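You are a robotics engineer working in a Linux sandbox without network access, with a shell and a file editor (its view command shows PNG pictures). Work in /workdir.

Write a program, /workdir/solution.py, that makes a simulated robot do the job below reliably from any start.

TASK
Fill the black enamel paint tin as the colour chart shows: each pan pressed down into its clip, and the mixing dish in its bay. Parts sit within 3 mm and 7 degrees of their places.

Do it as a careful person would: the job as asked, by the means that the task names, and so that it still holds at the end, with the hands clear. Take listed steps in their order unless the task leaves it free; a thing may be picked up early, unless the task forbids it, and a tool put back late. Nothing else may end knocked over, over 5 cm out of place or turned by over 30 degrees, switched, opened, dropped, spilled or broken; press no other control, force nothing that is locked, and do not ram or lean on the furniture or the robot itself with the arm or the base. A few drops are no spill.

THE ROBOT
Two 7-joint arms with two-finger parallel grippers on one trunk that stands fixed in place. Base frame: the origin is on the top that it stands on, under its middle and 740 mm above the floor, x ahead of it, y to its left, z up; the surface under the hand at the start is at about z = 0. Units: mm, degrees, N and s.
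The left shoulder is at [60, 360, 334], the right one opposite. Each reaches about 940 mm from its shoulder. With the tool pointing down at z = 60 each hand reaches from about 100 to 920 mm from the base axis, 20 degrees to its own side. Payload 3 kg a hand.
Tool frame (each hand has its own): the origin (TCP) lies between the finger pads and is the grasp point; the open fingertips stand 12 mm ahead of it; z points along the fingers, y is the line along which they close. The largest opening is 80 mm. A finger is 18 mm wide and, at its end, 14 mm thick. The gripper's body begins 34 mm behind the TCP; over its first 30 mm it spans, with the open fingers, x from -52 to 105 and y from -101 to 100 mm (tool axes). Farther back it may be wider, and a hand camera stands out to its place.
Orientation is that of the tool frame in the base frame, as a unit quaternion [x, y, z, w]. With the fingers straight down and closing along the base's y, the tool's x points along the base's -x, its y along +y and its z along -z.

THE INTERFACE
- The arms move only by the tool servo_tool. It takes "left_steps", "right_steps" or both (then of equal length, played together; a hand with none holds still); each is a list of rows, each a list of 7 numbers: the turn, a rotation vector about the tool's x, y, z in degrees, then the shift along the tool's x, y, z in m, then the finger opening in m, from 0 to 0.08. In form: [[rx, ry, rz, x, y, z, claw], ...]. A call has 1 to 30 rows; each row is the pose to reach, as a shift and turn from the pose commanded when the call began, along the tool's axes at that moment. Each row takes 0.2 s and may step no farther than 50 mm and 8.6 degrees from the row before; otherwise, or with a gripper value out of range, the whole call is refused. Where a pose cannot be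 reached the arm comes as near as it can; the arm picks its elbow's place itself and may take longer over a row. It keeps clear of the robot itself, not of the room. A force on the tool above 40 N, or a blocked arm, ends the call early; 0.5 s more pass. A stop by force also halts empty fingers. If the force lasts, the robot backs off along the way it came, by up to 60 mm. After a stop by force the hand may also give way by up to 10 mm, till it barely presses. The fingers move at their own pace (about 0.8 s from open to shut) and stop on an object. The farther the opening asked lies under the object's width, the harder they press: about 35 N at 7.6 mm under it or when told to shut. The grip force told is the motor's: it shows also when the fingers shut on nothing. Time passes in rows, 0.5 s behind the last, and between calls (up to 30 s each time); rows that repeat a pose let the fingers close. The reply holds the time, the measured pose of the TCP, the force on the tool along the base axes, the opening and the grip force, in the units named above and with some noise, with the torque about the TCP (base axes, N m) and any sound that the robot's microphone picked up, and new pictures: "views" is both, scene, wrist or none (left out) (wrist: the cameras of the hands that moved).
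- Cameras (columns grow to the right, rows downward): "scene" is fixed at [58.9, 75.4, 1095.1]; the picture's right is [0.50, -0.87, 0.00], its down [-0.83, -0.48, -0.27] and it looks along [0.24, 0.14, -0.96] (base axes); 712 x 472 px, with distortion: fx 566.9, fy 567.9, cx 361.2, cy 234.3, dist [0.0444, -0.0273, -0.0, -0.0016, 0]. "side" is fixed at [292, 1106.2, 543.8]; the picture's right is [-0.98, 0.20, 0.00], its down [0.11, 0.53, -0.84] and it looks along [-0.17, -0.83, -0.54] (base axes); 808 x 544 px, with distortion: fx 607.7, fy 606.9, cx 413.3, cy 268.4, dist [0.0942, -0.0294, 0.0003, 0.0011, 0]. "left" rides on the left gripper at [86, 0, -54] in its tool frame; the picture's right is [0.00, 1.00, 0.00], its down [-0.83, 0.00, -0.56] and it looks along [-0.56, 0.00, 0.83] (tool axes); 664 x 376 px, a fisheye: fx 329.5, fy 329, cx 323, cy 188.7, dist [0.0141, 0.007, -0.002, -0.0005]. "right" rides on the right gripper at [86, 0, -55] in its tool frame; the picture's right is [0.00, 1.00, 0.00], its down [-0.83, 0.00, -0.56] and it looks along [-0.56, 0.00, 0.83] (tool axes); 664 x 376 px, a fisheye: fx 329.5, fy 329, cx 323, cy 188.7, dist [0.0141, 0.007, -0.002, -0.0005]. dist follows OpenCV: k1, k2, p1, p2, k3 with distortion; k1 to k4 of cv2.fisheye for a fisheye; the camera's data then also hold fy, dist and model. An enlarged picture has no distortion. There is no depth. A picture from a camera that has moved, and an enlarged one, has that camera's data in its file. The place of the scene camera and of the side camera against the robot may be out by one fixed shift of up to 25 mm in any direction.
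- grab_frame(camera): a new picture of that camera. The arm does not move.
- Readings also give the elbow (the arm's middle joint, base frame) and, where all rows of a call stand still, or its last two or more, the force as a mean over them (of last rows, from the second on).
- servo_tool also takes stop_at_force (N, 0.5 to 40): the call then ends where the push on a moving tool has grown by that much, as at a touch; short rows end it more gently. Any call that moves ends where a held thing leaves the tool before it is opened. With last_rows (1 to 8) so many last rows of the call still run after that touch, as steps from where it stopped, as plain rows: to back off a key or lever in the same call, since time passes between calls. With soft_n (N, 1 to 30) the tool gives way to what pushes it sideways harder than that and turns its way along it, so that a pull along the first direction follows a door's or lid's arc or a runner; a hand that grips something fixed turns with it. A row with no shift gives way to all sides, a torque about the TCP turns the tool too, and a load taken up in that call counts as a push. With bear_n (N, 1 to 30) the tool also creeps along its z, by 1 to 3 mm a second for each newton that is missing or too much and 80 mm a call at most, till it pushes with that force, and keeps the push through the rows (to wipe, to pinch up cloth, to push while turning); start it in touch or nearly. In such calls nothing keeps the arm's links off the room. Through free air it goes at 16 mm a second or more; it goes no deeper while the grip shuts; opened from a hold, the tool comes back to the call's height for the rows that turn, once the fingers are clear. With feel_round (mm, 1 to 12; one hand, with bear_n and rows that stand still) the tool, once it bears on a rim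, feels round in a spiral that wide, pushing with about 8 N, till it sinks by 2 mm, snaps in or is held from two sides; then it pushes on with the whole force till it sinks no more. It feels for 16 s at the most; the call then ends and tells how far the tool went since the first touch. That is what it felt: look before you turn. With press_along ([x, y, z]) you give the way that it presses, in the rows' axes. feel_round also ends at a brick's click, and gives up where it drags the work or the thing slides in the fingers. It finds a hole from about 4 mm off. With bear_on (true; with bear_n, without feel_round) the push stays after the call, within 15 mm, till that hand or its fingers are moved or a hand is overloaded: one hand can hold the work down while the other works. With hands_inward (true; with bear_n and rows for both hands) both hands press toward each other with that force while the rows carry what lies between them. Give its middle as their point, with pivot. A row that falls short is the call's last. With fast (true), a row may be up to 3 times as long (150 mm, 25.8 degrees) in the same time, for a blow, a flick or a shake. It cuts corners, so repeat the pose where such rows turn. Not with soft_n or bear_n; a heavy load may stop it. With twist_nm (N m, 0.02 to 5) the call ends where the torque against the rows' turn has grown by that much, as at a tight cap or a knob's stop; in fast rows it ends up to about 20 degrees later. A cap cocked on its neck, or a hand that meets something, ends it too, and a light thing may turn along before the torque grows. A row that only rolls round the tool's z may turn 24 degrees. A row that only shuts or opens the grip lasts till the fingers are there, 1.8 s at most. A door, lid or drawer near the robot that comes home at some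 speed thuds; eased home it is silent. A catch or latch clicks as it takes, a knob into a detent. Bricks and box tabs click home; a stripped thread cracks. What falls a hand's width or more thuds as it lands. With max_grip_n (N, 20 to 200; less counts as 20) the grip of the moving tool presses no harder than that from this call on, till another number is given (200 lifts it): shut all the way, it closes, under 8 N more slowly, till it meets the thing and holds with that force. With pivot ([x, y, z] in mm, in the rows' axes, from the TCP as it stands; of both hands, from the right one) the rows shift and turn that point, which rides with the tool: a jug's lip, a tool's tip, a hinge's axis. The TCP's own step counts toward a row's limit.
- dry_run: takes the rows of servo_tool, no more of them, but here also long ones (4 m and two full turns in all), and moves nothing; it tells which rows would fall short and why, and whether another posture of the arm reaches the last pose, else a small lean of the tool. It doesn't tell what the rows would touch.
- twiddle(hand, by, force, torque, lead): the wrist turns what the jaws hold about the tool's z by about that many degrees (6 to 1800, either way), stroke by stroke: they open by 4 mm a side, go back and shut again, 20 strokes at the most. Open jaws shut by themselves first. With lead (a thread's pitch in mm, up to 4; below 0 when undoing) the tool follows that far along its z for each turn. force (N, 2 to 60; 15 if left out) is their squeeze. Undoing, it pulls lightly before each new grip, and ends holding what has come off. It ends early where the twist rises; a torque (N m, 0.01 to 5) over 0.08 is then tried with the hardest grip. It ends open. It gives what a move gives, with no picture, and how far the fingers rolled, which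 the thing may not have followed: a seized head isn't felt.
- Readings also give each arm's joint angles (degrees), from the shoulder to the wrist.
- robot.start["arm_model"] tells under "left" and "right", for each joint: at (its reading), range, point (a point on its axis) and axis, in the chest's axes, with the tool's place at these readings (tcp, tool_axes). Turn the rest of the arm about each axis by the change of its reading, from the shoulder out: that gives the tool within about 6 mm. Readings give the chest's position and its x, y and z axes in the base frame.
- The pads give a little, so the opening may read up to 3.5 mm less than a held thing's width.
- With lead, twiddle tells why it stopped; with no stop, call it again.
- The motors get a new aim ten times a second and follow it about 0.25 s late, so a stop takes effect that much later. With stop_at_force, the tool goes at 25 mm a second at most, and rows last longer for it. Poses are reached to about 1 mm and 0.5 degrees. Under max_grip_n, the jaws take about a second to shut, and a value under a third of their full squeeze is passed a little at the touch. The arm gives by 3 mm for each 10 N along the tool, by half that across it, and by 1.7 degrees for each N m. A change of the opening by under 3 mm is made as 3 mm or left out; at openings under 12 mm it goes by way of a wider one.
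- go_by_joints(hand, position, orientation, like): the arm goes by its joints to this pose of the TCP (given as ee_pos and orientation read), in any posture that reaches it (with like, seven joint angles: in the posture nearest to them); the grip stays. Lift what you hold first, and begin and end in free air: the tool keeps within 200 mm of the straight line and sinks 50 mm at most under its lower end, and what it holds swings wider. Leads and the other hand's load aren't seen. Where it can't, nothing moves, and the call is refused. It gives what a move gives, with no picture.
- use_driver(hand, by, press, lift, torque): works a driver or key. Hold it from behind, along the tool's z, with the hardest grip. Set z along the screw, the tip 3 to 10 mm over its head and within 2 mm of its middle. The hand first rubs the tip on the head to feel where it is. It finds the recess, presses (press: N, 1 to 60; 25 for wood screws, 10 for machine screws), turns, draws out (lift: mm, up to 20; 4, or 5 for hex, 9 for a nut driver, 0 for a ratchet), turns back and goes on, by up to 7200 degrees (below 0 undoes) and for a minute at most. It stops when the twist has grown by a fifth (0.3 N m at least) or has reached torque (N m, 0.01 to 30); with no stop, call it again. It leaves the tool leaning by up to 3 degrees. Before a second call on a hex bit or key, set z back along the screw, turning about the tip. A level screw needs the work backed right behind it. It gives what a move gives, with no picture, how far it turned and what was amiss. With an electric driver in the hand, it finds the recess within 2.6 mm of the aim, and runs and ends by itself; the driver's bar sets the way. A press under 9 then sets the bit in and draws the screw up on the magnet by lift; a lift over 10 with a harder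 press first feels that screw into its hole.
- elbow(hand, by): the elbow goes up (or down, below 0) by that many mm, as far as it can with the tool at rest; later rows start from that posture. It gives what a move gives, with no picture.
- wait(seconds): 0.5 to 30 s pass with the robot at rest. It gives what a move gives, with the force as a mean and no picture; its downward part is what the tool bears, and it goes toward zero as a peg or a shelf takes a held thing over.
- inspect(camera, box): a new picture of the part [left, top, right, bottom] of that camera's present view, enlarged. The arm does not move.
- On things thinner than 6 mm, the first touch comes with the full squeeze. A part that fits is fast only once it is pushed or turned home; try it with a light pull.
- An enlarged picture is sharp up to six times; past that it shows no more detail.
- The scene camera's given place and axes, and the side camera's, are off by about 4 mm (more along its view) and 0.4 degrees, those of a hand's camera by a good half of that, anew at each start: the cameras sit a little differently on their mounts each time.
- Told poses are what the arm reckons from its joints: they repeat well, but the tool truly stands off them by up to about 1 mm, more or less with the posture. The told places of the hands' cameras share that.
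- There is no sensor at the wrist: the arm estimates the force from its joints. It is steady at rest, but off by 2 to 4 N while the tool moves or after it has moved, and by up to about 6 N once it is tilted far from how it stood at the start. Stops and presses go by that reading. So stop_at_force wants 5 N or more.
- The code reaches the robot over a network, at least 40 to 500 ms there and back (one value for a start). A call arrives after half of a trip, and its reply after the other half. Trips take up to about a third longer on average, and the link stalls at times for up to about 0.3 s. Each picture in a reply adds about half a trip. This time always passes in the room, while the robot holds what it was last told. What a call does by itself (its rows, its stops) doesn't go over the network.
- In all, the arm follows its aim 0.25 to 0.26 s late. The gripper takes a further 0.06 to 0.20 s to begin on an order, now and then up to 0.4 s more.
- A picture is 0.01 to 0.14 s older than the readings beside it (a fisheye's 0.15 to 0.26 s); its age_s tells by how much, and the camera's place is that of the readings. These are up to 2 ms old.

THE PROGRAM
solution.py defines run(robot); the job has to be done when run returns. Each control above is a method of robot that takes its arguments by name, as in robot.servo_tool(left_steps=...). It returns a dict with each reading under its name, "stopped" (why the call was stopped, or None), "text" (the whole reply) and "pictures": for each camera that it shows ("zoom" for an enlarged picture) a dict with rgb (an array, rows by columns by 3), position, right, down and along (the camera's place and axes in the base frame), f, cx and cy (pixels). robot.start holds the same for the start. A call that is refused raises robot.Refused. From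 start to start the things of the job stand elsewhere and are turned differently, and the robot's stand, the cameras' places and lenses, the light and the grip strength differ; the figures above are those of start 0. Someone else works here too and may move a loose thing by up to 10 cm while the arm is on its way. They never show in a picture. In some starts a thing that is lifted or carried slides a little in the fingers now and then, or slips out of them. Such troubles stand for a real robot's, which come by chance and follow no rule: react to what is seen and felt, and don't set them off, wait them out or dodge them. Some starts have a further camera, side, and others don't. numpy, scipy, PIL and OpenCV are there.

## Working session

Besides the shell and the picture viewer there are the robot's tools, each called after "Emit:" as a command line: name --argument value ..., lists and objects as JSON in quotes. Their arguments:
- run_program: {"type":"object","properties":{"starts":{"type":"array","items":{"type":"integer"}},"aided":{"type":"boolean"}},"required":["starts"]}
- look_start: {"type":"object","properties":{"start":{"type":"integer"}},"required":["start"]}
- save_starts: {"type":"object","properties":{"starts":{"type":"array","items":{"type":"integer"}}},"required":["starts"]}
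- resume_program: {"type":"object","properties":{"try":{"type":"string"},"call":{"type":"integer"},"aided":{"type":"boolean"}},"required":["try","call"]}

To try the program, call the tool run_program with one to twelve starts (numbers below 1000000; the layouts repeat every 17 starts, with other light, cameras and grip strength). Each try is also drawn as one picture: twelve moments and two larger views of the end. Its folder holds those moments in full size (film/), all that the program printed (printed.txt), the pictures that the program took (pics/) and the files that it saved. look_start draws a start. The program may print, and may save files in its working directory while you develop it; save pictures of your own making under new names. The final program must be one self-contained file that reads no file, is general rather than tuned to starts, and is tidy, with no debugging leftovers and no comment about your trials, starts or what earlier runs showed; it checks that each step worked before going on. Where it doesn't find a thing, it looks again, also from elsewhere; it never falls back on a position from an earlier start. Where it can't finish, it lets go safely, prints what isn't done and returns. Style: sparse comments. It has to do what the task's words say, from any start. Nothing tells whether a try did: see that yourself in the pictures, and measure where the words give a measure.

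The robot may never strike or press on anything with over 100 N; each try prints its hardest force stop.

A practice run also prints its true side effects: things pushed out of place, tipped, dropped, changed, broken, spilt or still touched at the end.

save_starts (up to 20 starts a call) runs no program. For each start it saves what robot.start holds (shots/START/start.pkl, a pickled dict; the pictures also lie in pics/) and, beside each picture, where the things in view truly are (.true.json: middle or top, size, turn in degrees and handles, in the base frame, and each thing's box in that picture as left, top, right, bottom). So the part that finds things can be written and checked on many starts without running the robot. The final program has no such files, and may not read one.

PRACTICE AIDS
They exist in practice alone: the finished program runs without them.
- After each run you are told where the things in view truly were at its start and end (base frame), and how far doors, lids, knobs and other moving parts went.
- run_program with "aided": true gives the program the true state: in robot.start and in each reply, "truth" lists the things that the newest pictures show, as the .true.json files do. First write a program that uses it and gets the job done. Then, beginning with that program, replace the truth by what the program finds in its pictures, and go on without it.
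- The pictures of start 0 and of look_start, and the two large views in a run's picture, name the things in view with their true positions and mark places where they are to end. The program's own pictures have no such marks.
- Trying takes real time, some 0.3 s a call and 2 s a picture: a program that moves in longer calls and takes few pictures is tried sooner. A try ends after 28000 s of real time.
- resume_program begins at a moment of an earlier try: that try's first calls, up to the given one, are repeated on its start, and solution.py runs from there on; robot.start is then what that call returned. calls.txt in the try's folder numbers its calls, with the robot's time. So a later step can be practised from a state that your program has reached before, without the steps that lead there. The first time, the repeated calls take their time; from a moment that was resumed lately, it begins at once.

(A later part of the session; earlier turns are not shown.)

```bash
cd /workdir && for f in runs/01[146]_start*/log.txt; do awk -v f=$f '/^== /{d=$0} /^seat/{s=$0} /passed its limit/{print f; print "  " d; print "  " s; print "  " substr(p,1,90); print "  " substr($0,1,170)} {p=$0}' $f; done | cut -c1-175; grep -h "^== direct" runs/016*/log.txt | sed -E 's/.* (left|right) Grasp.*lean=(-?[0-9]+).*/\1 \2/' | sort | uniq -c | tr '\n' ';'
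```

```text
runs/011_start6/log.txt
  == direct 1 left Grasp(spin=0, lean=10, shift=0) 13 [379.7 498.   -1.3]
  seat 6 (0, 0) 22 [0.6  0.09 2.44]
      913.2 l [377.6 156.   43.8] w 29.2 F [-0.1, -0.2, 0.6]  
      917.0 l [377.8 155.5  28.1] w 29.2 F [-0.1, -0.4, 2.1] stopped in row 16 (left hand): the force on the tool passed its limit at 40 N (the readings are from after the 
runs/011_start7/log.txt
  == direct 10 left Grasp(spin=180, lean=0, shift=0) 5 [390.1  88.    0. ]
  seat 10 (0, 0) 8 [ 0.23 -0.    2.58]
  seat 10 (0, 0) 8 [ 0.23 -0.    2.58]
      287.0 l [154.3 -37.6  26.5] w 29.3 F [-1.7, -0.5, 2.2] stopped in row 4 (left hand): the force on the tool passed its limit at 40 N (the readings are from after the s
runs/011_start7/log.txt
  == direct 3 right Grasp(spin=0, lean=0, shift=0) 10 [295.7 285.7   6. ]
  seat 14 (0, 0) 8 [-0.23 -0.22 -0.03]
      417.1 r [169.1  15.   43.4] w 29.3 F [-2.1, -0.1, -2.1]  
      420.9 r [168.7  15.7  26.7] w 29.3 F [-1.7, 0.7, -1.1] stopped in row 16 (right hand): the force on the tool passed its limit at 40 N (the readings are from after the
runs/011_start7/log.txt
  == direct 6 right Grasp(spin=180, lean=10, shift=0) 19 [ 280.2 -189.8    5.5]
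  seat 6 (0, 0) 8 [-0.13  0.12  2.44]
  seat 6 (0, 0) 8 [-0.13  0.12  2.44]
      600.0 r [236.6  26.8  27.8] w 29.3 F [-0.9, 0.5, -0.3] stopped in row 4 (right hand): the force on the tool passed its limit at 40 N (the readings are from after the 
runs/014_start6/log.txt
  == direct 9 left Grasp(spin=0, lean=10, shift=0) 4 [ 180.3 -102.8    0. ]
  seat 9 (0, 0) 8 [ 0.34 -0.05  2.62]
  seat 9 (0, 0) 8 [ 0.34 -0.05  2.62]
      216.8 l [390.3 203.7  28.3] w 29.0 F [0.2, -1.9, 2.8] stopped in row 6 (left hand): the force on the tool passed its limit at 40 N (the readings are from after the st
runs/014_start6/log.txt
  == direct 5 left Grasp(spin=180, lean=-20, shift=0) 12 [ 361.  -269.9    0. ]
  seat 5 (0, 0) 20 [-0.2   0.63 -0.14]
  press [ 0.56 -0.13  0.36]
      481.3 l [286.8 178.8  35. ] w 16.3 F [-0.8, -1.5, 0.6] stopped in row 2 (left hand): the force on the tool passed its limit at 40 N (the readings are from after the s
runs/014_start6/log.txt
  == direct 5 left Grasp(spin=180, lean=-20, shift=0) 12 [ 361.  -269.9    0. ]
  seat 5 (0, 0) 20 [-0.2   0.63 -0.14]
      481.3 l [286.8 178.8  35. ] w 16.3 F [-0.8, -1.5, 0.6] stopped in row 2 (left hand): t
  TROUBLE the left hand was stopped: stopped in row 2 (left hand): the force on the tool passed its limit at 40 N (the readings are from after the stop); the commanded pose
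runs/014_start9/log.txt
  == direct 1 left Grasp(spin=0, lean=40, shift=0) 32 [260.4 550.1   5.7]
  seat 1 (0, 0) 8 [ 0.01 -0.2   0.77]
      1124.2 l [335.2 349.9  40. ] w 15.6 F [1.3, -1.8, 0.1]  
      1126.0 l [335.3 349.7  35.2] w 15.6 F [0.2, -1.1, 1.0] stopped in row 7 (left hand): the force on the tool passed its limit at 40 N (the readings are from after the s
runs/016_start13/log.txt
  == direct 5 left Grasp(spin=180, lean=10, shift=0, depth=5.2) 7 [ 302.1 -109.     6. ]
  seat 8 [-0.55 -0.06  0.42]
      162.6 l [305.1 149.1  38.3] w 16.0 q 53 11 -12 162 -21 14 -28 F [-1.6, -0.1, 1.3]  
      164.9 l [305.  148.9  33.3] w 16.0 q 53 12 -12 162 -21 13 -27 F [-0.3, -0.4, 1.7] stopped in row 9 (left hand): the force on the tool passed its limit at 65 N (the re
runs/016_start13/log.txt
  == direct 6 left Grasp(spin=180, lean=30, shift=0, depth=5.2) 12 [ 179.6 -263.8    0. ]
  seat 20 [-0.46  0.3  -0.27]
      632.2 l [305.8 123.8  39.8] w 16.0 q 57 16 -7 148 -25 41 -16 F [-1.9, 2.3, -0.5]  
      634.7 l [305.6 123.3  34.7] w 16.0 q 57 17 -7 148 -25 40 -16 F [-0.1, 2.6, 2.2] stopped in row 10 (left hand): the force on the tool passed its limit at 40 N (the rea
runs/016_start15/log.txt
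  == direct 10 left Grasp(spin=0, lean=30, shift=0, depth=5.2) 20 [145.7 540.7   0. ]
  seat 8 [ 0.09 -0.55 -0.27]
      610.9 l [424.9 208.3  40. ] w 15.7 q 20 23 1 134 2 51 3 F [1.1, 0.6, -2.1]  
      613.3 l [426.2 207.8  35.1] w 15.8 q 20 24 1 134 2 50 3 F [1.0, 1.4, -1.2] stopped in row 9 (left hand): the force on the tool passed its limit at 40 N (the readings 
runs/016_start5/log.txt
  == direct 6 left Grasp(spin=180, lean=-20, shift=0, depth=5.2) 12 [ 222.  -271.7    0. ]
  seat 8 [-0.12 -0.98  0.56]
      542.7 l [333.8 137.8  39.4] w 15.6 q -4 21 41 149 -48 39 -183 F [0.8, -0.1, 0.4]  
      545.1 l [333.2 137.4  34.8] w 15.6 q -3 22 41 149 -50 39 -182 F [-0.3, 0.6, -0.1] stopped in row 9 (left hand): the force on the tool passed its limit at 40 N (the re
runs/016_start5/log.txt
  == direct 3 left Grasp(spin=0, lean=10, shift=0, depth=5.2) 16 [419.5 389.9  -0.3]
  seat 20 [-0.04 -0.72  0.02]
      703.6 l [326.9 209.   37.9] w 15.6 q 24 10 0 164 -39 13 -20 F [0.8, 0.7, -1.5]  
      705.9 l [326.9 208.5  33.3] w 15.6 q 25 11 0 163 -40 12 -19 F [-1.9, -0.4, 2.9] stopped in row 9 (left hand): the force on the tool passed its limit at 40 N (the read
      1 left -10;      2 left -20;     20 left 0;     58 left 10;      4 left 20;     17 left 30;     18 left 40;     18 left 50;      4 right -10;     16 right -20;     29 right 0;     19 right 10;      1 right 20;      6 right 30;      5 right 40;      1 right 50;
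```

```bash
cd /workdir && sed -n '452,475p' runs/016_start1/log.txt | cut -c1-150; echo; sed -n '236,262p' runs/016_start10/log.txt | cut -c1-150; echo; sed -n '534,546p' runs/016_start8/log.txt | cut -c1-150; echo;  sed -n '629,637p' runs/016_start11/log.txt | cut -c1-150
```

```text
    626.1 l [ 259.7 -266.3   32.6] w 23.2 q 73 42 -1 108 -4 20 18 F [-1.0, 0.1, 0.9]  
    628.2 l [ 259.8 -266.5   20.8] w 23.2 q 73 43 -1 107 -4 19 18 F [0.6, -0.6, 0.8]  
    629.9 l [ 259.8 -266.5   20.9] w 18.0 q 73 43 -1 107 -4 19 18 F [0.5, -0.5, 1.3]  
    631.5 l [ 259.7 -266.4   34.5] w 18.0 q 73 41 -1 108 -4 20 18 F [-1.5, 0.7, 0.3]  
    632.8 l [ 256.7 -261.6   62.1] w 18.0 q 73 37 -1 110 -4 22 18 F [0.6, 0.1, 0.5]  
    634.8 l [275.7 -65.6  62.3] w 18.0 q 71 19 -8 146 -5 4 24 F [-0.5, 0.1, -0.2]  
    636.4 l [279.2 -71.   42.2] w 18.0 q 70 23 -7 144 -5 2 24 F [-4.8, 3.2, 16.4]  
    637.8 l [279.9 -70.4  42.3] w 18.0 q 70 23 -7 144 -5 1 24 F [-1.9, -0.5, 2.6] stopped in row 3 (left hand): the force on the tool changed by as mu
TROUBLE something is in the way
    639.3 l [280.3 -71.5  55.9] w 18.0 q 71 21 -7 145 -5 3 24 F [-1.1, 0.0, -0.5]  
    640.9 l [276.  -67.1  91.8] w 18.0 q 72 14 -8 147 -6 8 24 F [-0.1, -0.4, -0.2]  
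    643.2 l [341.1 -58.2 226. ] w 18.0 q 42 3 7 130 29 53 60 F [-0.1, 0.3, -1.5]  
picture 74 left whole
picture 75 left zoom
find tin 0.59 [309.3 160.5   3.8]
sight [ 376.2 -102.7    4.3] [ 375.02 -101.03   11.38] -4.8 32 0.04
    647.3 l [355.6 -46.2  61.6] w 18.0 q 56 21 -3 141 -4 6 13 F [-1.0, 0.3, 0.9]  
    648.9 l [359.3 -49.7  36.6] w 18.0 q 56 26 -3 139 -4 3 13 F [-0.2, -1.7, -0.2]  
    651.7 l [359.9 -50.3  26.3] w 18.0 q 56 28 -3 139 -4 2 13 F [-0.7, -0.9, 0.4] stopped in row 10 (left hand): the force on the tool changed by as m
    653.1 l [359.9 -50.3  26.3] w 23.9 q 56 28 -3 139 -4 2 13 F [-0.6, -0.9, 0.1]  
    654.4 l [359.  -49.5  38.3] w 23.9 q 56 26 -3 139 -4 3 13 F [0.3, -0.7, -0.5]  
    655.4 l [359.1 -49.6  40. ] w 23.9 q 56 26 -3 140 -4 4 13 F [-0.3, -0.9, -0.7]  
    656.7 l [355.9 -46.2  67.2] w 23.9 q 56 21 -3 142 -4 7 13 F [-0.6, -0.4, -0.2]  
== direct 5 left Grasp(spin=0, lean=10, shift=0, depth=5.2) 7 [360.3 -50.7   5.9]

    305.4 l [465.5 404.9  95.7] w 28.8 q -8 10 -11 152 -85 -4 -127 F [1.5, 0.6, -1.4]  
refused left [  12.   18.  -30.  153. -130.  -24. -159.] from [  -9.   11.  -11.  152.  -86.   -5. -127.] 2
    306.9 l [407.6 362.6  76.6] w 28.8 q 2 14 -21 151 -109 -14 -141 F [1.6, 1.6, -1.9]  
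    308.1 l [327.1 350.6  69.6] w 28.8 q 10 17 -28 152 -130 -23 -158 F [0.7, 2.5, 0.0]  
picture 53 left zoom
tin [296.43 261.43   0.  ] -94.02 37 0.6
picture 54 left zoom
held [0.5 1.  0.3] -2.5 0.38 [ 7.  -0.9 -2.4] 6.5 0.61 SLID
    310.3 l [326.4 350.3  42.8] w 28.8 q 14 20 -27 152 -129 -16 -155 F [0.3, 1.4, 0.1]  
    312.6 l [327.7 350.1  35.6] w 28.8 q 10 21 -24 152 -127 -14 -158 F [2.2, 2.1, 0.8] stopped in row 9 (left hand): the force on the tool changed by 
seat 8 [ 0.81  0.   10.12]
TROUBLE something lies in the place
    314.0 l [327.5 350.2  49.3] w 28.8 q 17 19 -30 152 -131 -17 -153 F [0.5, 2.6, 0.4]  
    315.4 l [328.1 351.9  85.6] w 28.8 q 31 15 -42 150 -143 -23 -138 F [1.3, 1.1, 0.0]  
    318.5 l [491.  331.1 131.8] w 28.8 q 26 4 -29 151 -96 7 -99 F [1.6, -0.8, -1.5]  
    320.8 l [501.5 364.9 178.7] w 28.8 q 28 -3 -23 149 -54 37 -53 F [2.5, -0.1, -0.9]  
    322.7 l [388.1 305.4 225.2] w 28.8 q 14 -14 -2 149 -7 68 -12 F [0.4, 2.3, -0.1]  
picture 55 left whole
picture 56 left zoom
find tin 0.68 [294.8 262.7   0. ]
    325.6 l [425.4 401.2 142.4] w 28.8 q -1 -3 -3 153 -5 43 -16 F [-0.4, 2.0, 1.1]  
    327.2 l [406.8 511.   59.7] w 28.8 q -20 10 -2 156 -3 15 -20 F [0.8, 1.4, 1.5]  
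    328.5 l [405.1 510.9  33.1] w 28.8 q -20 16 -2 156 -3 11 -20 F [0.5, 2.3, -0.1]  
    330.7 l [405.4 511.   23.9] w 28.8 q -20 18 -2 155 -3 9 -20 F [0.5, 1.8, -0.2] stopped in row 8 (left hand): the force on the tool changed by as m
    331.7 l [405.4 511.   23.8] w 34.8 q -20 18 -2 155 -3 9 -20 F [0.5, 2.0, -0.4]  
    333.1 l [405.  511.   35.8] w 34.8 q -20 15 -2 156 -3 11 -20 F [-0.1, 1.4, -1.4]  
    333.9 l [405.1 510.9  37.9] w 34.8 q -20 15 -2 156 -3 11 -20 F [1.2, 1.8, -0.1]  

    709.0 r [ 76.4 180.4  77.5] w 22.7 q 65 25 21 131 26 20 -85 F [1.5, 0.4, 2.0]  
    710.0 r [ 85.8 205.6  61.4] w 22.7 q 64 30 21 128 26 15 -86 F [-1.2, -0.7, 1.2]  
picture 81 right zoom
sight [ 74.5 213.6   0. ] [ 74.25 211.49  -0.62] 53.9 20 0.74
dry  the arm would meet the robot's body; short by 9.0 mm and 0.0 degrees; no clear posture reaches the last pose from here; it does with the tool tur
dry the arm would meet the robot's body; short by 15.0 mm and 0.0 degrees; no clear posture reaches the last pose from here; it does with the tool tur
    712.3 r [ 80.  208.1  34.8] w 22.7 q 66 34 20 126 27 12 -87 F [0.0, 1.0, 0.8]  
    714.1 r [ 80.1 207.9  28.5] w 22.7 q 66 35 20 126 27 11 -87 F [-0.1, 0.4, 1.5]  
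    715.2 r [ 80.1 207.8  28.5] w 10.6 q 66 35 20 126 27 11 -87 F [0.0, 0.5, 1.4]  
    716.4 r [ 80.1 207.9  28.5] w 22.7 q 66 35 20 126 27 11 -87 F [0.0, 0.5, 1.4]  
TROUBLE the fingers did not close on the part
    718.3 r [ 80.5 207.6  49.5] w 22.7 q 66 32 20 127 27 14 -86 F [-0.9, -0.1, -0.1]  
    719.8 r [ 88.8 201.3  83.2] w 22.7 q 64 26 21 129 27 17 -86 F [-1.0, 1.2, -0.4]  

    682.3 l [142.9 464.1  49.8] w 22.7 q -4 24 -50 163 37 65 -17 F [0.3, -0.5, 1.5]  
picture 104 left zoom
sight [138.2 431.8   0. ] [139.   432.84  -0.48] 170.5 20 0.8
    683.6 l [140.8 448.8  39.7] w 22.7 q -4 26 -47 164 41 63 -19 F [1.7, 1.7, 0.7]  
    685.8 l [141.  448.6  27.5] w 22.7 q -7 29 -43 163 44 63 -21 F [0.3, -0.9, 2.8]  
    686.7 l [141.  448.6  27.4] w 10.9 q -7 29 -43 163 44 63 -21 F [0.3, -0.8, 2.9]  
    687.6 l [141.  448.6  27.4] w 22.7 q -7 29 -43 163 44 63 -21 F [0.4, -0.9, 2.8]  
TROUBLE the fingers did not close on the part
    689.4 l [142.1 456.8  47.7] w 22.7 q -4 24 -49 164 38 64 -17 F [-0.3, -0.5, -0.7]  
```

```bash
cd /workdir && wc -l src/*.py && cat dev/build.sh && cat dev/hooks.py && cat src/00_head.py src/10_body.py src/20_room.py
```

```text
   37 src/00_head.py
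  150 src/10_body.py
  141 src/20_room.py
   58 src/30_camera.py
  120 src/35_shape.py
  156 src/40_things.py
   71 src/45_clutter.py
  157 src/60_hand.py
  255 src/70_bench.py
  177 src/80_plan.py
  280 src/90_job.py
 1602 total
#!/bin/bash
# dev build: build.sh [extra main file]
cd /workdir; cat src/*.py dev/hooks.py "$@" > solution.py; python3 -m py_compile solution.py && echo built
import pickle, time
np.set_printoptions(suppress=True, linewidth=200)
_count = [0]
def log(*a):
    with open('log.txt', 'a') as f: print(*a, file=f)
def keep(hand, view, picture):
    _count[0] += 1
    pic = dict(picture); ok, pic['rgb'] = cv2.imencode('.png', np.ascontiguousarray(pic['rgb'][..., ::-1]))
    held = hand.held and (hand.held.centre, hand.held.R)
    pickle.dump(dict(pic=pic, hand=hand.name, place=hand.tool.centre, axes=hand.tool.R, width=hand.width, joints=dict(hand.room.joints),
                     origin=view.origin, vaxes=view.axes, hidden=np.packbits(view.hidden), held=held), open(f'k{_count[0]:03d}.pkl', 'wb'))
    log('picture', _count[0], hand.name, 'zoom' if view.fisheye is None else 'whole')
_troubles = [0]
def too_many():
    _troubles[0] += 1
    return _troubles[0] > 12
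"""Fills the paint tin as the colour chart shows. Units: mm, degrees, N; all places in the base frame."""
from contextlib import suppress
from copy import copy
from dataclasses import dataclass, replace
from itertools import islice, product

import cv2
import numpy as np
from scipy import fft, ndimage
from scipy.optimize import linear_sum_assignment
from scipy.spatial import ConvexHull
from scipy.spatial.transform import Rotation

UP = np.array([0.0, 0.0, 1.0])


def turn(axis, angle):
    return Rotation.from_euler(axis, angle, degrees=True).as_matrix()


def pointing_down(yaw, lean=0.0, roll=0.0):
    """Tool axes that close along yaw + 90; a positive lean lifts the hand's camera."""
    return turn('z', yaw) @ np.diag([-1.0, 1.0, -1.0]) @ turn('y', lean) @ turn('x', roll)


def yaw_of(R):
    return np.degrees(np.arctan2(R[1, 0], R[0, 0]))


def wrap(angle, period=360.0):
    return (angle + period / 2) % period - period / 2


def norm(v):
    return np.linalg.norm(v, axis=-1)


# ---------------------------------------------------------------- the robot's shape and reach

def beads(a, b, radius, gap=0.8):
    a, b = np.array(a, float), np.array(b, float)
    count = int(np.ceil(norm(b - a) / (gap * radius))) + 1
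    return [[*p, radius] for p in np.linspace(a, b, count)]


# Links 1 to 6 as capsules, with the arm stretched straight up from its foot.
LINKS = [
    (1, (0, 0, 170), (0, 0, 250), 58), (1, (0, -20, 270), (0, -72, 333), 57),
    (2, (0, 20, 333), (0, 72, 333), 57), (2, (0, 45, 385), (0, 0, 445), 56), (2, (0, 0, 490), (0, 0, 490), 57),
    (3, (0, 0, 535), (0, 0, 575), 57), (3, (40, 30, 612), (82, 56, 649), 55),
    (4, (82, -56, 649), (40, -30, 688), 55), (4, (0, 0, 725), (0, 0, 765), 56),
    (5, (0, 0, 800), (0, 25, 835), 54), (5, (0, 65, 875), (0, 92, 985), 36), (5, (0, 40, 1033), (0, 82, 1033), 48),
    (6, (0, 0, 1033), (-45, 0, 1033), 47), (6, (-88, 0, 995), (-88, 0, 1045), 47)]
HAND = np.array(
    beads((0, 0, -165), (0, 0, -135), 45) + beads((0, -62, -128), (0, 62, -128), 33)
    + beads((0, -72, -92), (0, 72, -92), 29) + beads((0, -80, -68), (0, 80, -68), 23)
    + beads((0, -85, -52), (0, 85, -52), 18) + beads((-10, -93, -43), (-10, 93, -43), 9, 2.5)
    + beads((10, -93, -43), (10, 93, -43), 9, 2.5) + [[0, y, -108, 18] for y in (-88, 88)]
    + [[-45, y, z, 8] for y in (-8, 8) for z in (-55, -68, -80)]
    + beads((40, 0, -95), (72, 0, -80), 9) + [[92, 0, -69, 21]])
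FINGER = np.array(
    [[x, y, z, 1] for x, z in ((-8.2, 11.2), (0, 11.2), (8.2, 11.2), (-8.2, 3), (8.2, 3), (-8.2, -6), (8.2, -6))
     for y in (1, 7.5, 14)] + [[x, 14, -13, 6] for x in (-4, 4)] + [[0, 17, -27, 11]], float)


def hand_balls(opening):
    finger = FINGER + [0, opening / 2, 0, 0]
    return np.concatenate([HAND, finger, finger * [1, -1, 1, 1]])


class Solid:
    """A box with rounded upright edges."""

    def __init__(self, centre, size, R=np.eye(3), rounding=0.0, margin=0.0):
        self.centre, self.half, self.R = np.array(centre, float), np.array(size) / 2, R
        self.rounding, self.margin = rounding, margin

    def distance(self, points):
        d = np.abs((points - self.centre) @ self.R) - self.half + [self.rounding, self.rounding, 0]
        flat = norm(np.maximum(d[..., :2], 0)) + np.minimum(d[..., :2].max(-1), 0) - self.rounding
        outside = np.hypot(np.maximum(flat, 0), np.maximum(d[..., 2], 0))
        return outside + np.minimum(np.maximum(flat, d[..., 2]), 0) - self.margin

    def blocks(self, eye, points):
        """Whether the box stands between the eye and each point."""
        start, way = (eye - self.centre) @ self.R, (points - eye) @ self.R + 1e-9
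        one, other = (-self.half - start) / way, (self.half - start) / way
        return np.minimum(one, other).max(-1).clip(0) < np.maximum(one, other).min(-1).clip(max=1)


class Arm:
    def __init__(self, name, model, chest):
        self.name = name
        self.low, self.high = np.array(model['range'], float).T
        self.points = np.array(model['point']) + chest
        self.axes = np.array(model['axis']) / norm(np.array(model['axis']))[:, None]
        self.tcp = np.array(model['tcp']) + chest
        self.tool_axes = Rotation.from_matrix(np.array(model['tool_axes']).T).as_matrix()
        R, t = self.frames(-np.array([model['at']], float))
        self.tcp, self.tool_axes = R[7][0] @ self.tcp + t[7][0], R[7][0] @ self.tool_axes
        self.points = np.array([R[i][0] @ self.points[i] + t[i][0] for i in range(7)])
        self.axes = np.array([R[i][0] @ self.axes[i] for i in range(7)])
        self.foot = self.points[0] * [1, 1, 0]
        self.sense = np.sign(self.axes[0, 2])
        balls = [(link, ball) for link, a, b, radius in LINKS for ball in beads(a, b, radius)]
        self.link = np.array([link for link, _ in balls])
        self.body = np.array([ball for _, ball in balls]) * [1, self.sense, 1, 1] + [*self.foot, 0]

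    def frames(self, q):
        R, t = [np.tile(np.eye(3), (len(q), 1, 1))], [np.zeros((len(q), 3))]
        for i in range(7):
            step = Rotation.from_rotvec(np.radians(q[:, i, None]) * self.axes[i]).as_matrix()
            t.append(t[-1] + np.einsum('nij,nj->ni', R[-1], self.points[i] - step @ self.points[i]))
            R.append(R[-1] @ step)
        return R, t

    def tool(self, q):
        R, t = self.frames(np.atleast_2d(q))
        return R[7] @ self.tcp + t[7], R[7] @ self.tool_axes

    def balls(self, q):
        R, t = self.frames(q)
        return np.stack([R[link] @ ball[:3] + t[link] for link, ball in zip(self.link, self.body)], 1)

    def slack(self, q):
        return np.minimum(q - self.low, self.high - q)

    def solve(self, place, axes, q, rounds=60, ease=1.0):
        """Damped inverse kinematics for a batch of poses, easing the joints off their limits."""
        q = np.clip(np.array(q, float), self.low + 2, self.high - 2)
        for k in range(rounds + 1):
            R, t = self.frames(q)
            tcp = R[7] @ self.tcp + t[7]
            twist = Rotation.from_matrix(axes @ (R[7] @ self.tool_axes).transpose(0, 2, 1)).as_rotvec()
            error = np.concatenate([place - tcp, 250 * twist], 1)
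            if k == rounds:
                return q, (norm(error) < 0.5) & (self.slack(q).min(1) > 1.9)
            about = np.stack([R[i] @ self.axes[i] for i in range(7)], 1)
            through = np.stack([R[i] @ self.points[i] + t[i] for i in range(7)], 1)
            J = np.radians(np.concatenate([np.cross(about, tcp[:, None] - through), 250 * about], 2))
            away = np.exp((self.low - q) / 7) - np.exp((q - self.high) / 7)
            push = 6 * ease * away * (k < rounds - 8)
            weighted = J / (1 + 30 * away ** 2)[..., None]
            system = J.transpose(0, 2, 1) @ weighted + 0.03 * np.eye(6)
            error -= np.einsum('nji,nj->ni', J, push)
            step = (weighted @ np.linalg.solve(system, error[..., None]))[..., 0] + push
            step *= np.minimum(1, 15 / (np.abs(step).max(1, keepdims=True) + 1e-9))
            q = np.clip(q + step, self.low + 2, self.high - 2)

    def postures(self, place, axes):
        """Joint solutions from several elbow swings; gives them with the index of their pose."""
        place, axes = np.array(place, float), np.array(axes)
        wrist = place - 200 * axes[:, :, 2] - self.foot
        bearing = self.sense * np.degrees(np.arctan2(wrist[:, 1], wrist[:, 0]))
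        seeds = []
        for swing in (0, 45, -45, 85, -85):
            q = np.tile([swing, 15 + abs(swing) / 5, -swing, 140, swing, 35, 0.0], (len(place), 1))
            q[:, 0] = wrap(q[:, 0] + bearing)
            tool = self.tool(q)[1]
            left = Rotation.from_matrix(tool.transpose(0, 2, 1) @ axes).as_quat()
            roll = np.degrees(2 * np.arctan2(left[:, 2], left[:, 3])) * np.sign(self.axes[6] @ self.tool_axes[:, 2])
            middle = (self.low[6] + self.high[6]) / 2
            q[:, 6] = middle + wrap(roll - middle)
            seeds.append(q)
        index = np.tile(np.arange(len(place)), len(seeds))
        q, ok = self.solve(place[index], axes[index], np.concatenate(seeds))
        return q[ok], index[ok]

    def strain(self, q):
        near_limit = (40 * np.exp(-self.slack(q) / 5)).sum(1)
        stretched = 30 * np.exp((27 - q[:, 3]) / 8)
        return near_limit + stretched + (q[:, 2] / 45) ** 2 + (q[:, 4] / 38) ** 2


def fixtures(arms):
    """The camera post, the arms' feet, and the bounds of the workplace ahead and to the right."""
    solids = [Solid((0, 0, 28), (94, 94, 56), rounding=47), Solid((0, 0, 70), (72, 72, 36), rounding=30),
              Solid((-12, 0, 96), (160, 52, 22)), Solid((-85, 0, 540), (50, 50, 900), turn('y', -11), 25),
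              Solid((1185, 0, 500), (1000, 4000, 3000)), Solid((0, -1100, 500), (4000, 1000, 3000))]
    for arm in arms:
        solids += [Solid(arm.foot + [0, 0, 20], (144, 144, 40), rounding=72),
                   Solid(arm.foot + [0, 0, 70], (130, 130, 140), rounding=65),
                   Solid(arm.foot + [-65, 0, 50], (170, 150, 100), rounding=40),
                   Solid(arm.foot + [-55, 0, 7], (200, 190, 14), rounding=25)]
    return solids


# ---------------------------------------------------------------- obstacles and ways round them

class Room:
    """What the arms must keep clear of."""

    def __init__(self, arms):
        self.arms = arms
        # The arms' own control holds the hands this far off their bases.
        bases = [Solid(arm.foot + 75 * UP, (204, 204, 160), rounding=102) for arm in arms.values()]
        self.solids = {'fixtures': fixtures(arms.values()), 'bases': bases}
        self.joints, self.refused = {}, []
        self.clutter = None

    def gaps(self, centres, radius, ignore=()):
        """The least distance to any thing for each row of balls, up to 30 mm."""
        points, size = centres.reshape(-1, 3), np.tile(radius + 2 * (radius > 5), len(centres))
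        gap = np.minimum(points[:, 2] - size - 0.5, 30)
        low = np.flatnonzero(points[:, 2] - size < 60)
        for key, solids in self.solids.items():
            for solid in () if key in ignore else solids:
                reach = np.abs(solid.R) @ solid.half + solid.margin + 30
                near = low if solid.centre[2] + reach[2] < 60 else np.arange(len(points))
                near = near[(np.abs(points[near] - solid.centre) < reach + size[near, None]).all(1)]
                gap[near] = np.minimum(gap[near], solid.distance(points[near]) - size[near])
        if self.clutter is not None:
            gap = np.minimum(gap, self.clutter.distance(points) - size)
        return gap.reshape(len(centres), -1).min(1)

    def hand_gaps(self, tools, opening, ignore=()):
        balls = hand_balls(opening)
        return self.gaps(np.array([tool(balls[:, :3]) for tool in tools]), balls[:, 3], ignore)

    def clearance(self, arm, q, opening, load=None, ignore=(), other=None):
        """For each posture, the least distance to anything, and that to the robot beyond what its control likes."""
        place, axes = arm.tool(q)
        hand = hand_balls(opening) if load is None else np.concatenate([hand_balls(opening), load])
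        body = arm.balls(q)
        centres = np.concatenate([body, place[:, None] + hand[:, :3] @ axes.transpose(0, 2, 1)], 1)
        radius = np.concatenate([arm.body[:, 3], hand[:, 3]])
        link = np.concatenate([arm.link, np.full(len(hand), 7)])

        def between(part, balls, girth):
            part = part & (radius > 5)
            mine = centres[:, part]
            square = (mine ** 2).sum(2)[..., None] + (balls ** 2).sum(2)[:, None] - 2 * mine @ balls.transpose(0, 2, 1)
            return (np.sqrt(np.maximum(square, 0)) - radius[part, None] - girth).min((1, 2))

        mate = self.mate(arm)
        at = np.array([self.joints[mate.name] if other is None else other], float)
        place, axes = mate.tool(at)
        theirs = np.concatenate([mate.balls(at)[0], place + HAND[:, :3] @ axes[0].T, place])
        trunk, forearm = arm.link <= 2, (arm.link > 2) & (arm.body[:, 2] < 950)
        own = np.array([between(link >= 5, body[:, trunk], arm.body[trunk, 3]),
                        between(link == 7, body[:, trunk], arm.body[trunk, 3]),
                        between(link == 7, body[:, forearm], arm.body[forearm, 3]),
                        between(link > 0, theirs[None], np.r_[mate.body[:, 3], HAND[:, 3], 55])]).T
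        things = self.gaps(centres[:, link > 2], radius[link > 2], ignore)
        return np.minimum(things, (own - [8, 15, 0, 16]).min(1)), (own - [22, 48, 20, 55]).min(1)

    def shadowed(self, arm, q, lines):
        """Whether the robot or the chart stands in a line of sight, for each posture."""
        mate = self.mate(arm)
        gap = np.min([solid.distance(lines) for key in ('fixtures', 'chart') for solid in self.solids.get(key, ())], 0)
        for who, balls in ((arm, arm.balls(q)), (mate, mate.balls(np.array([self.joints[mate.name]])))):
            gap = np.minimum(gap, (norm(lines[:, :, None] - balls[:, None]) - who.body[:, 3]).min(2))
        return gap.min(1) < 6

    def robot_balls(self):
        balls = beads((0, 0, 30), (0, 0, 90), 52) + beads((-10, 0, 130), (-90, 0, 550), 30) + [[45, 0, 96, 32]]
        for name, arm in self.arms.items():
            balls += beads(arm.foot + 40 * UP, arm.foot + 100 * UP, 70)
            balls += np.c_[arm.balls(self.joints[name][None])[0], arm.body[:, 3] + 4].tolist()
        return np.array(balls)

    def was_refused(self, arm, q):
        return any(name == arm.name and np.abs(q - old).max() < 12 for name, old in self.refused)

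    def mate(self, arm):
        return self.arms['left' if arm.name == 'right' else 'right']

    def route(self, arm, start, goal, opening, load=None, ignore=()):
        """Postures to pass from start to goal: level and low if that is clear, else higher, else searched for."""
        def gaps(q):
            return np.array(self.clearance(arm, q, opening, load, ignore))

        ends = np.array([start, goal])
        end_gaps, end_places = gaps(ends), arm.tool(ends)[0]

        def clear(path):
            q = np.concatenate([np.linspace(a, b, int(np.abs(b - a).max() / 1.5) + 2) for a, b in zip(path, path[1:])])
            away = norm(arm.tool(q)[0][:, None] - end_places)
            return (gaps(q) > np.minimum(9, (np.minimum(end_gaps, 9)[:, None] - 1.5 + away / 12).min(2))).all()

        share = np.linspace(0, 1, int(np.abs(goal - start).max() / 50) + 2)
        even = start + share[:, None] * (goal - start)
        place, axes = arm.tool(even)
        place[:, 2] = np.interp(share, [0, 1], end_places[:, 2])
        for lift in (0, 30, 70, 130, 220):
            q, ok = arm.solve(place + lift * UP, axes, even, 25, 0.3)
            inner = list(np.where(ok[:, None], q, even)[slice(1, -1) if lift == 0 else slice(None)])
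            if clear([start, *inner, goal]):
                path = [start, *inner, goal]
                return path[1:] if load is not None and lift == 0 else shorten(path, clear)[1:]
        path = search(arm, start, goal, clear)
        return path and shorten(path, clear)[1:]


def shorten(path, clear):
    short, i = [path[0]], 0
    while i < len(path) - 1:
        i = next((j for j in range(len(path) - 1, i + 1, -1) if clear([path[i], path[j]])), i + 1)
        short.append(path[i])
    return short


def search(arm, start, goal, clear):
    """Grows a tree of postures from each end until they meet."""
    rng = np.random.default_rng(1)
    weight = np.array([1, 1, 0.7, 0.8, 0.4, 0.4, 0.25])
    trees = [[[start]], [[goal]]]

    def grow(tree, aim, reach):
        branch = min(tree, key=lambda b: norm((b[-1] - aim) * weight))
        share = min(1, reach / (norm((aim - branch[-1]) * weight) + 1e-6))
        step = branch[-1] + share * (aim - branch[-1])
        if not clear([branch[-1], step]):
            return None
        tree.append(branch + [step])
        return tree[-1]

    for k in range(700):
        mine, theirs = trees[k % 2], trees[1 - k % 2]
        aim = start + rng.random() * (goal - start) + rng.normal(size=7) * rng.uniform(8, 45)
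        branch = grow(mine, np.clip(aim, arm.low + 4, arm.high - 4), rng.uniform(5, 30))
        while branch and (joined := grow(theirs, branch[-1], 25)):
            if np.allclose(joined[-1], branch[-1]):
                path = branch + joined[-2::-1]
                return path[::-1] if k % 2 else path
    return None
```

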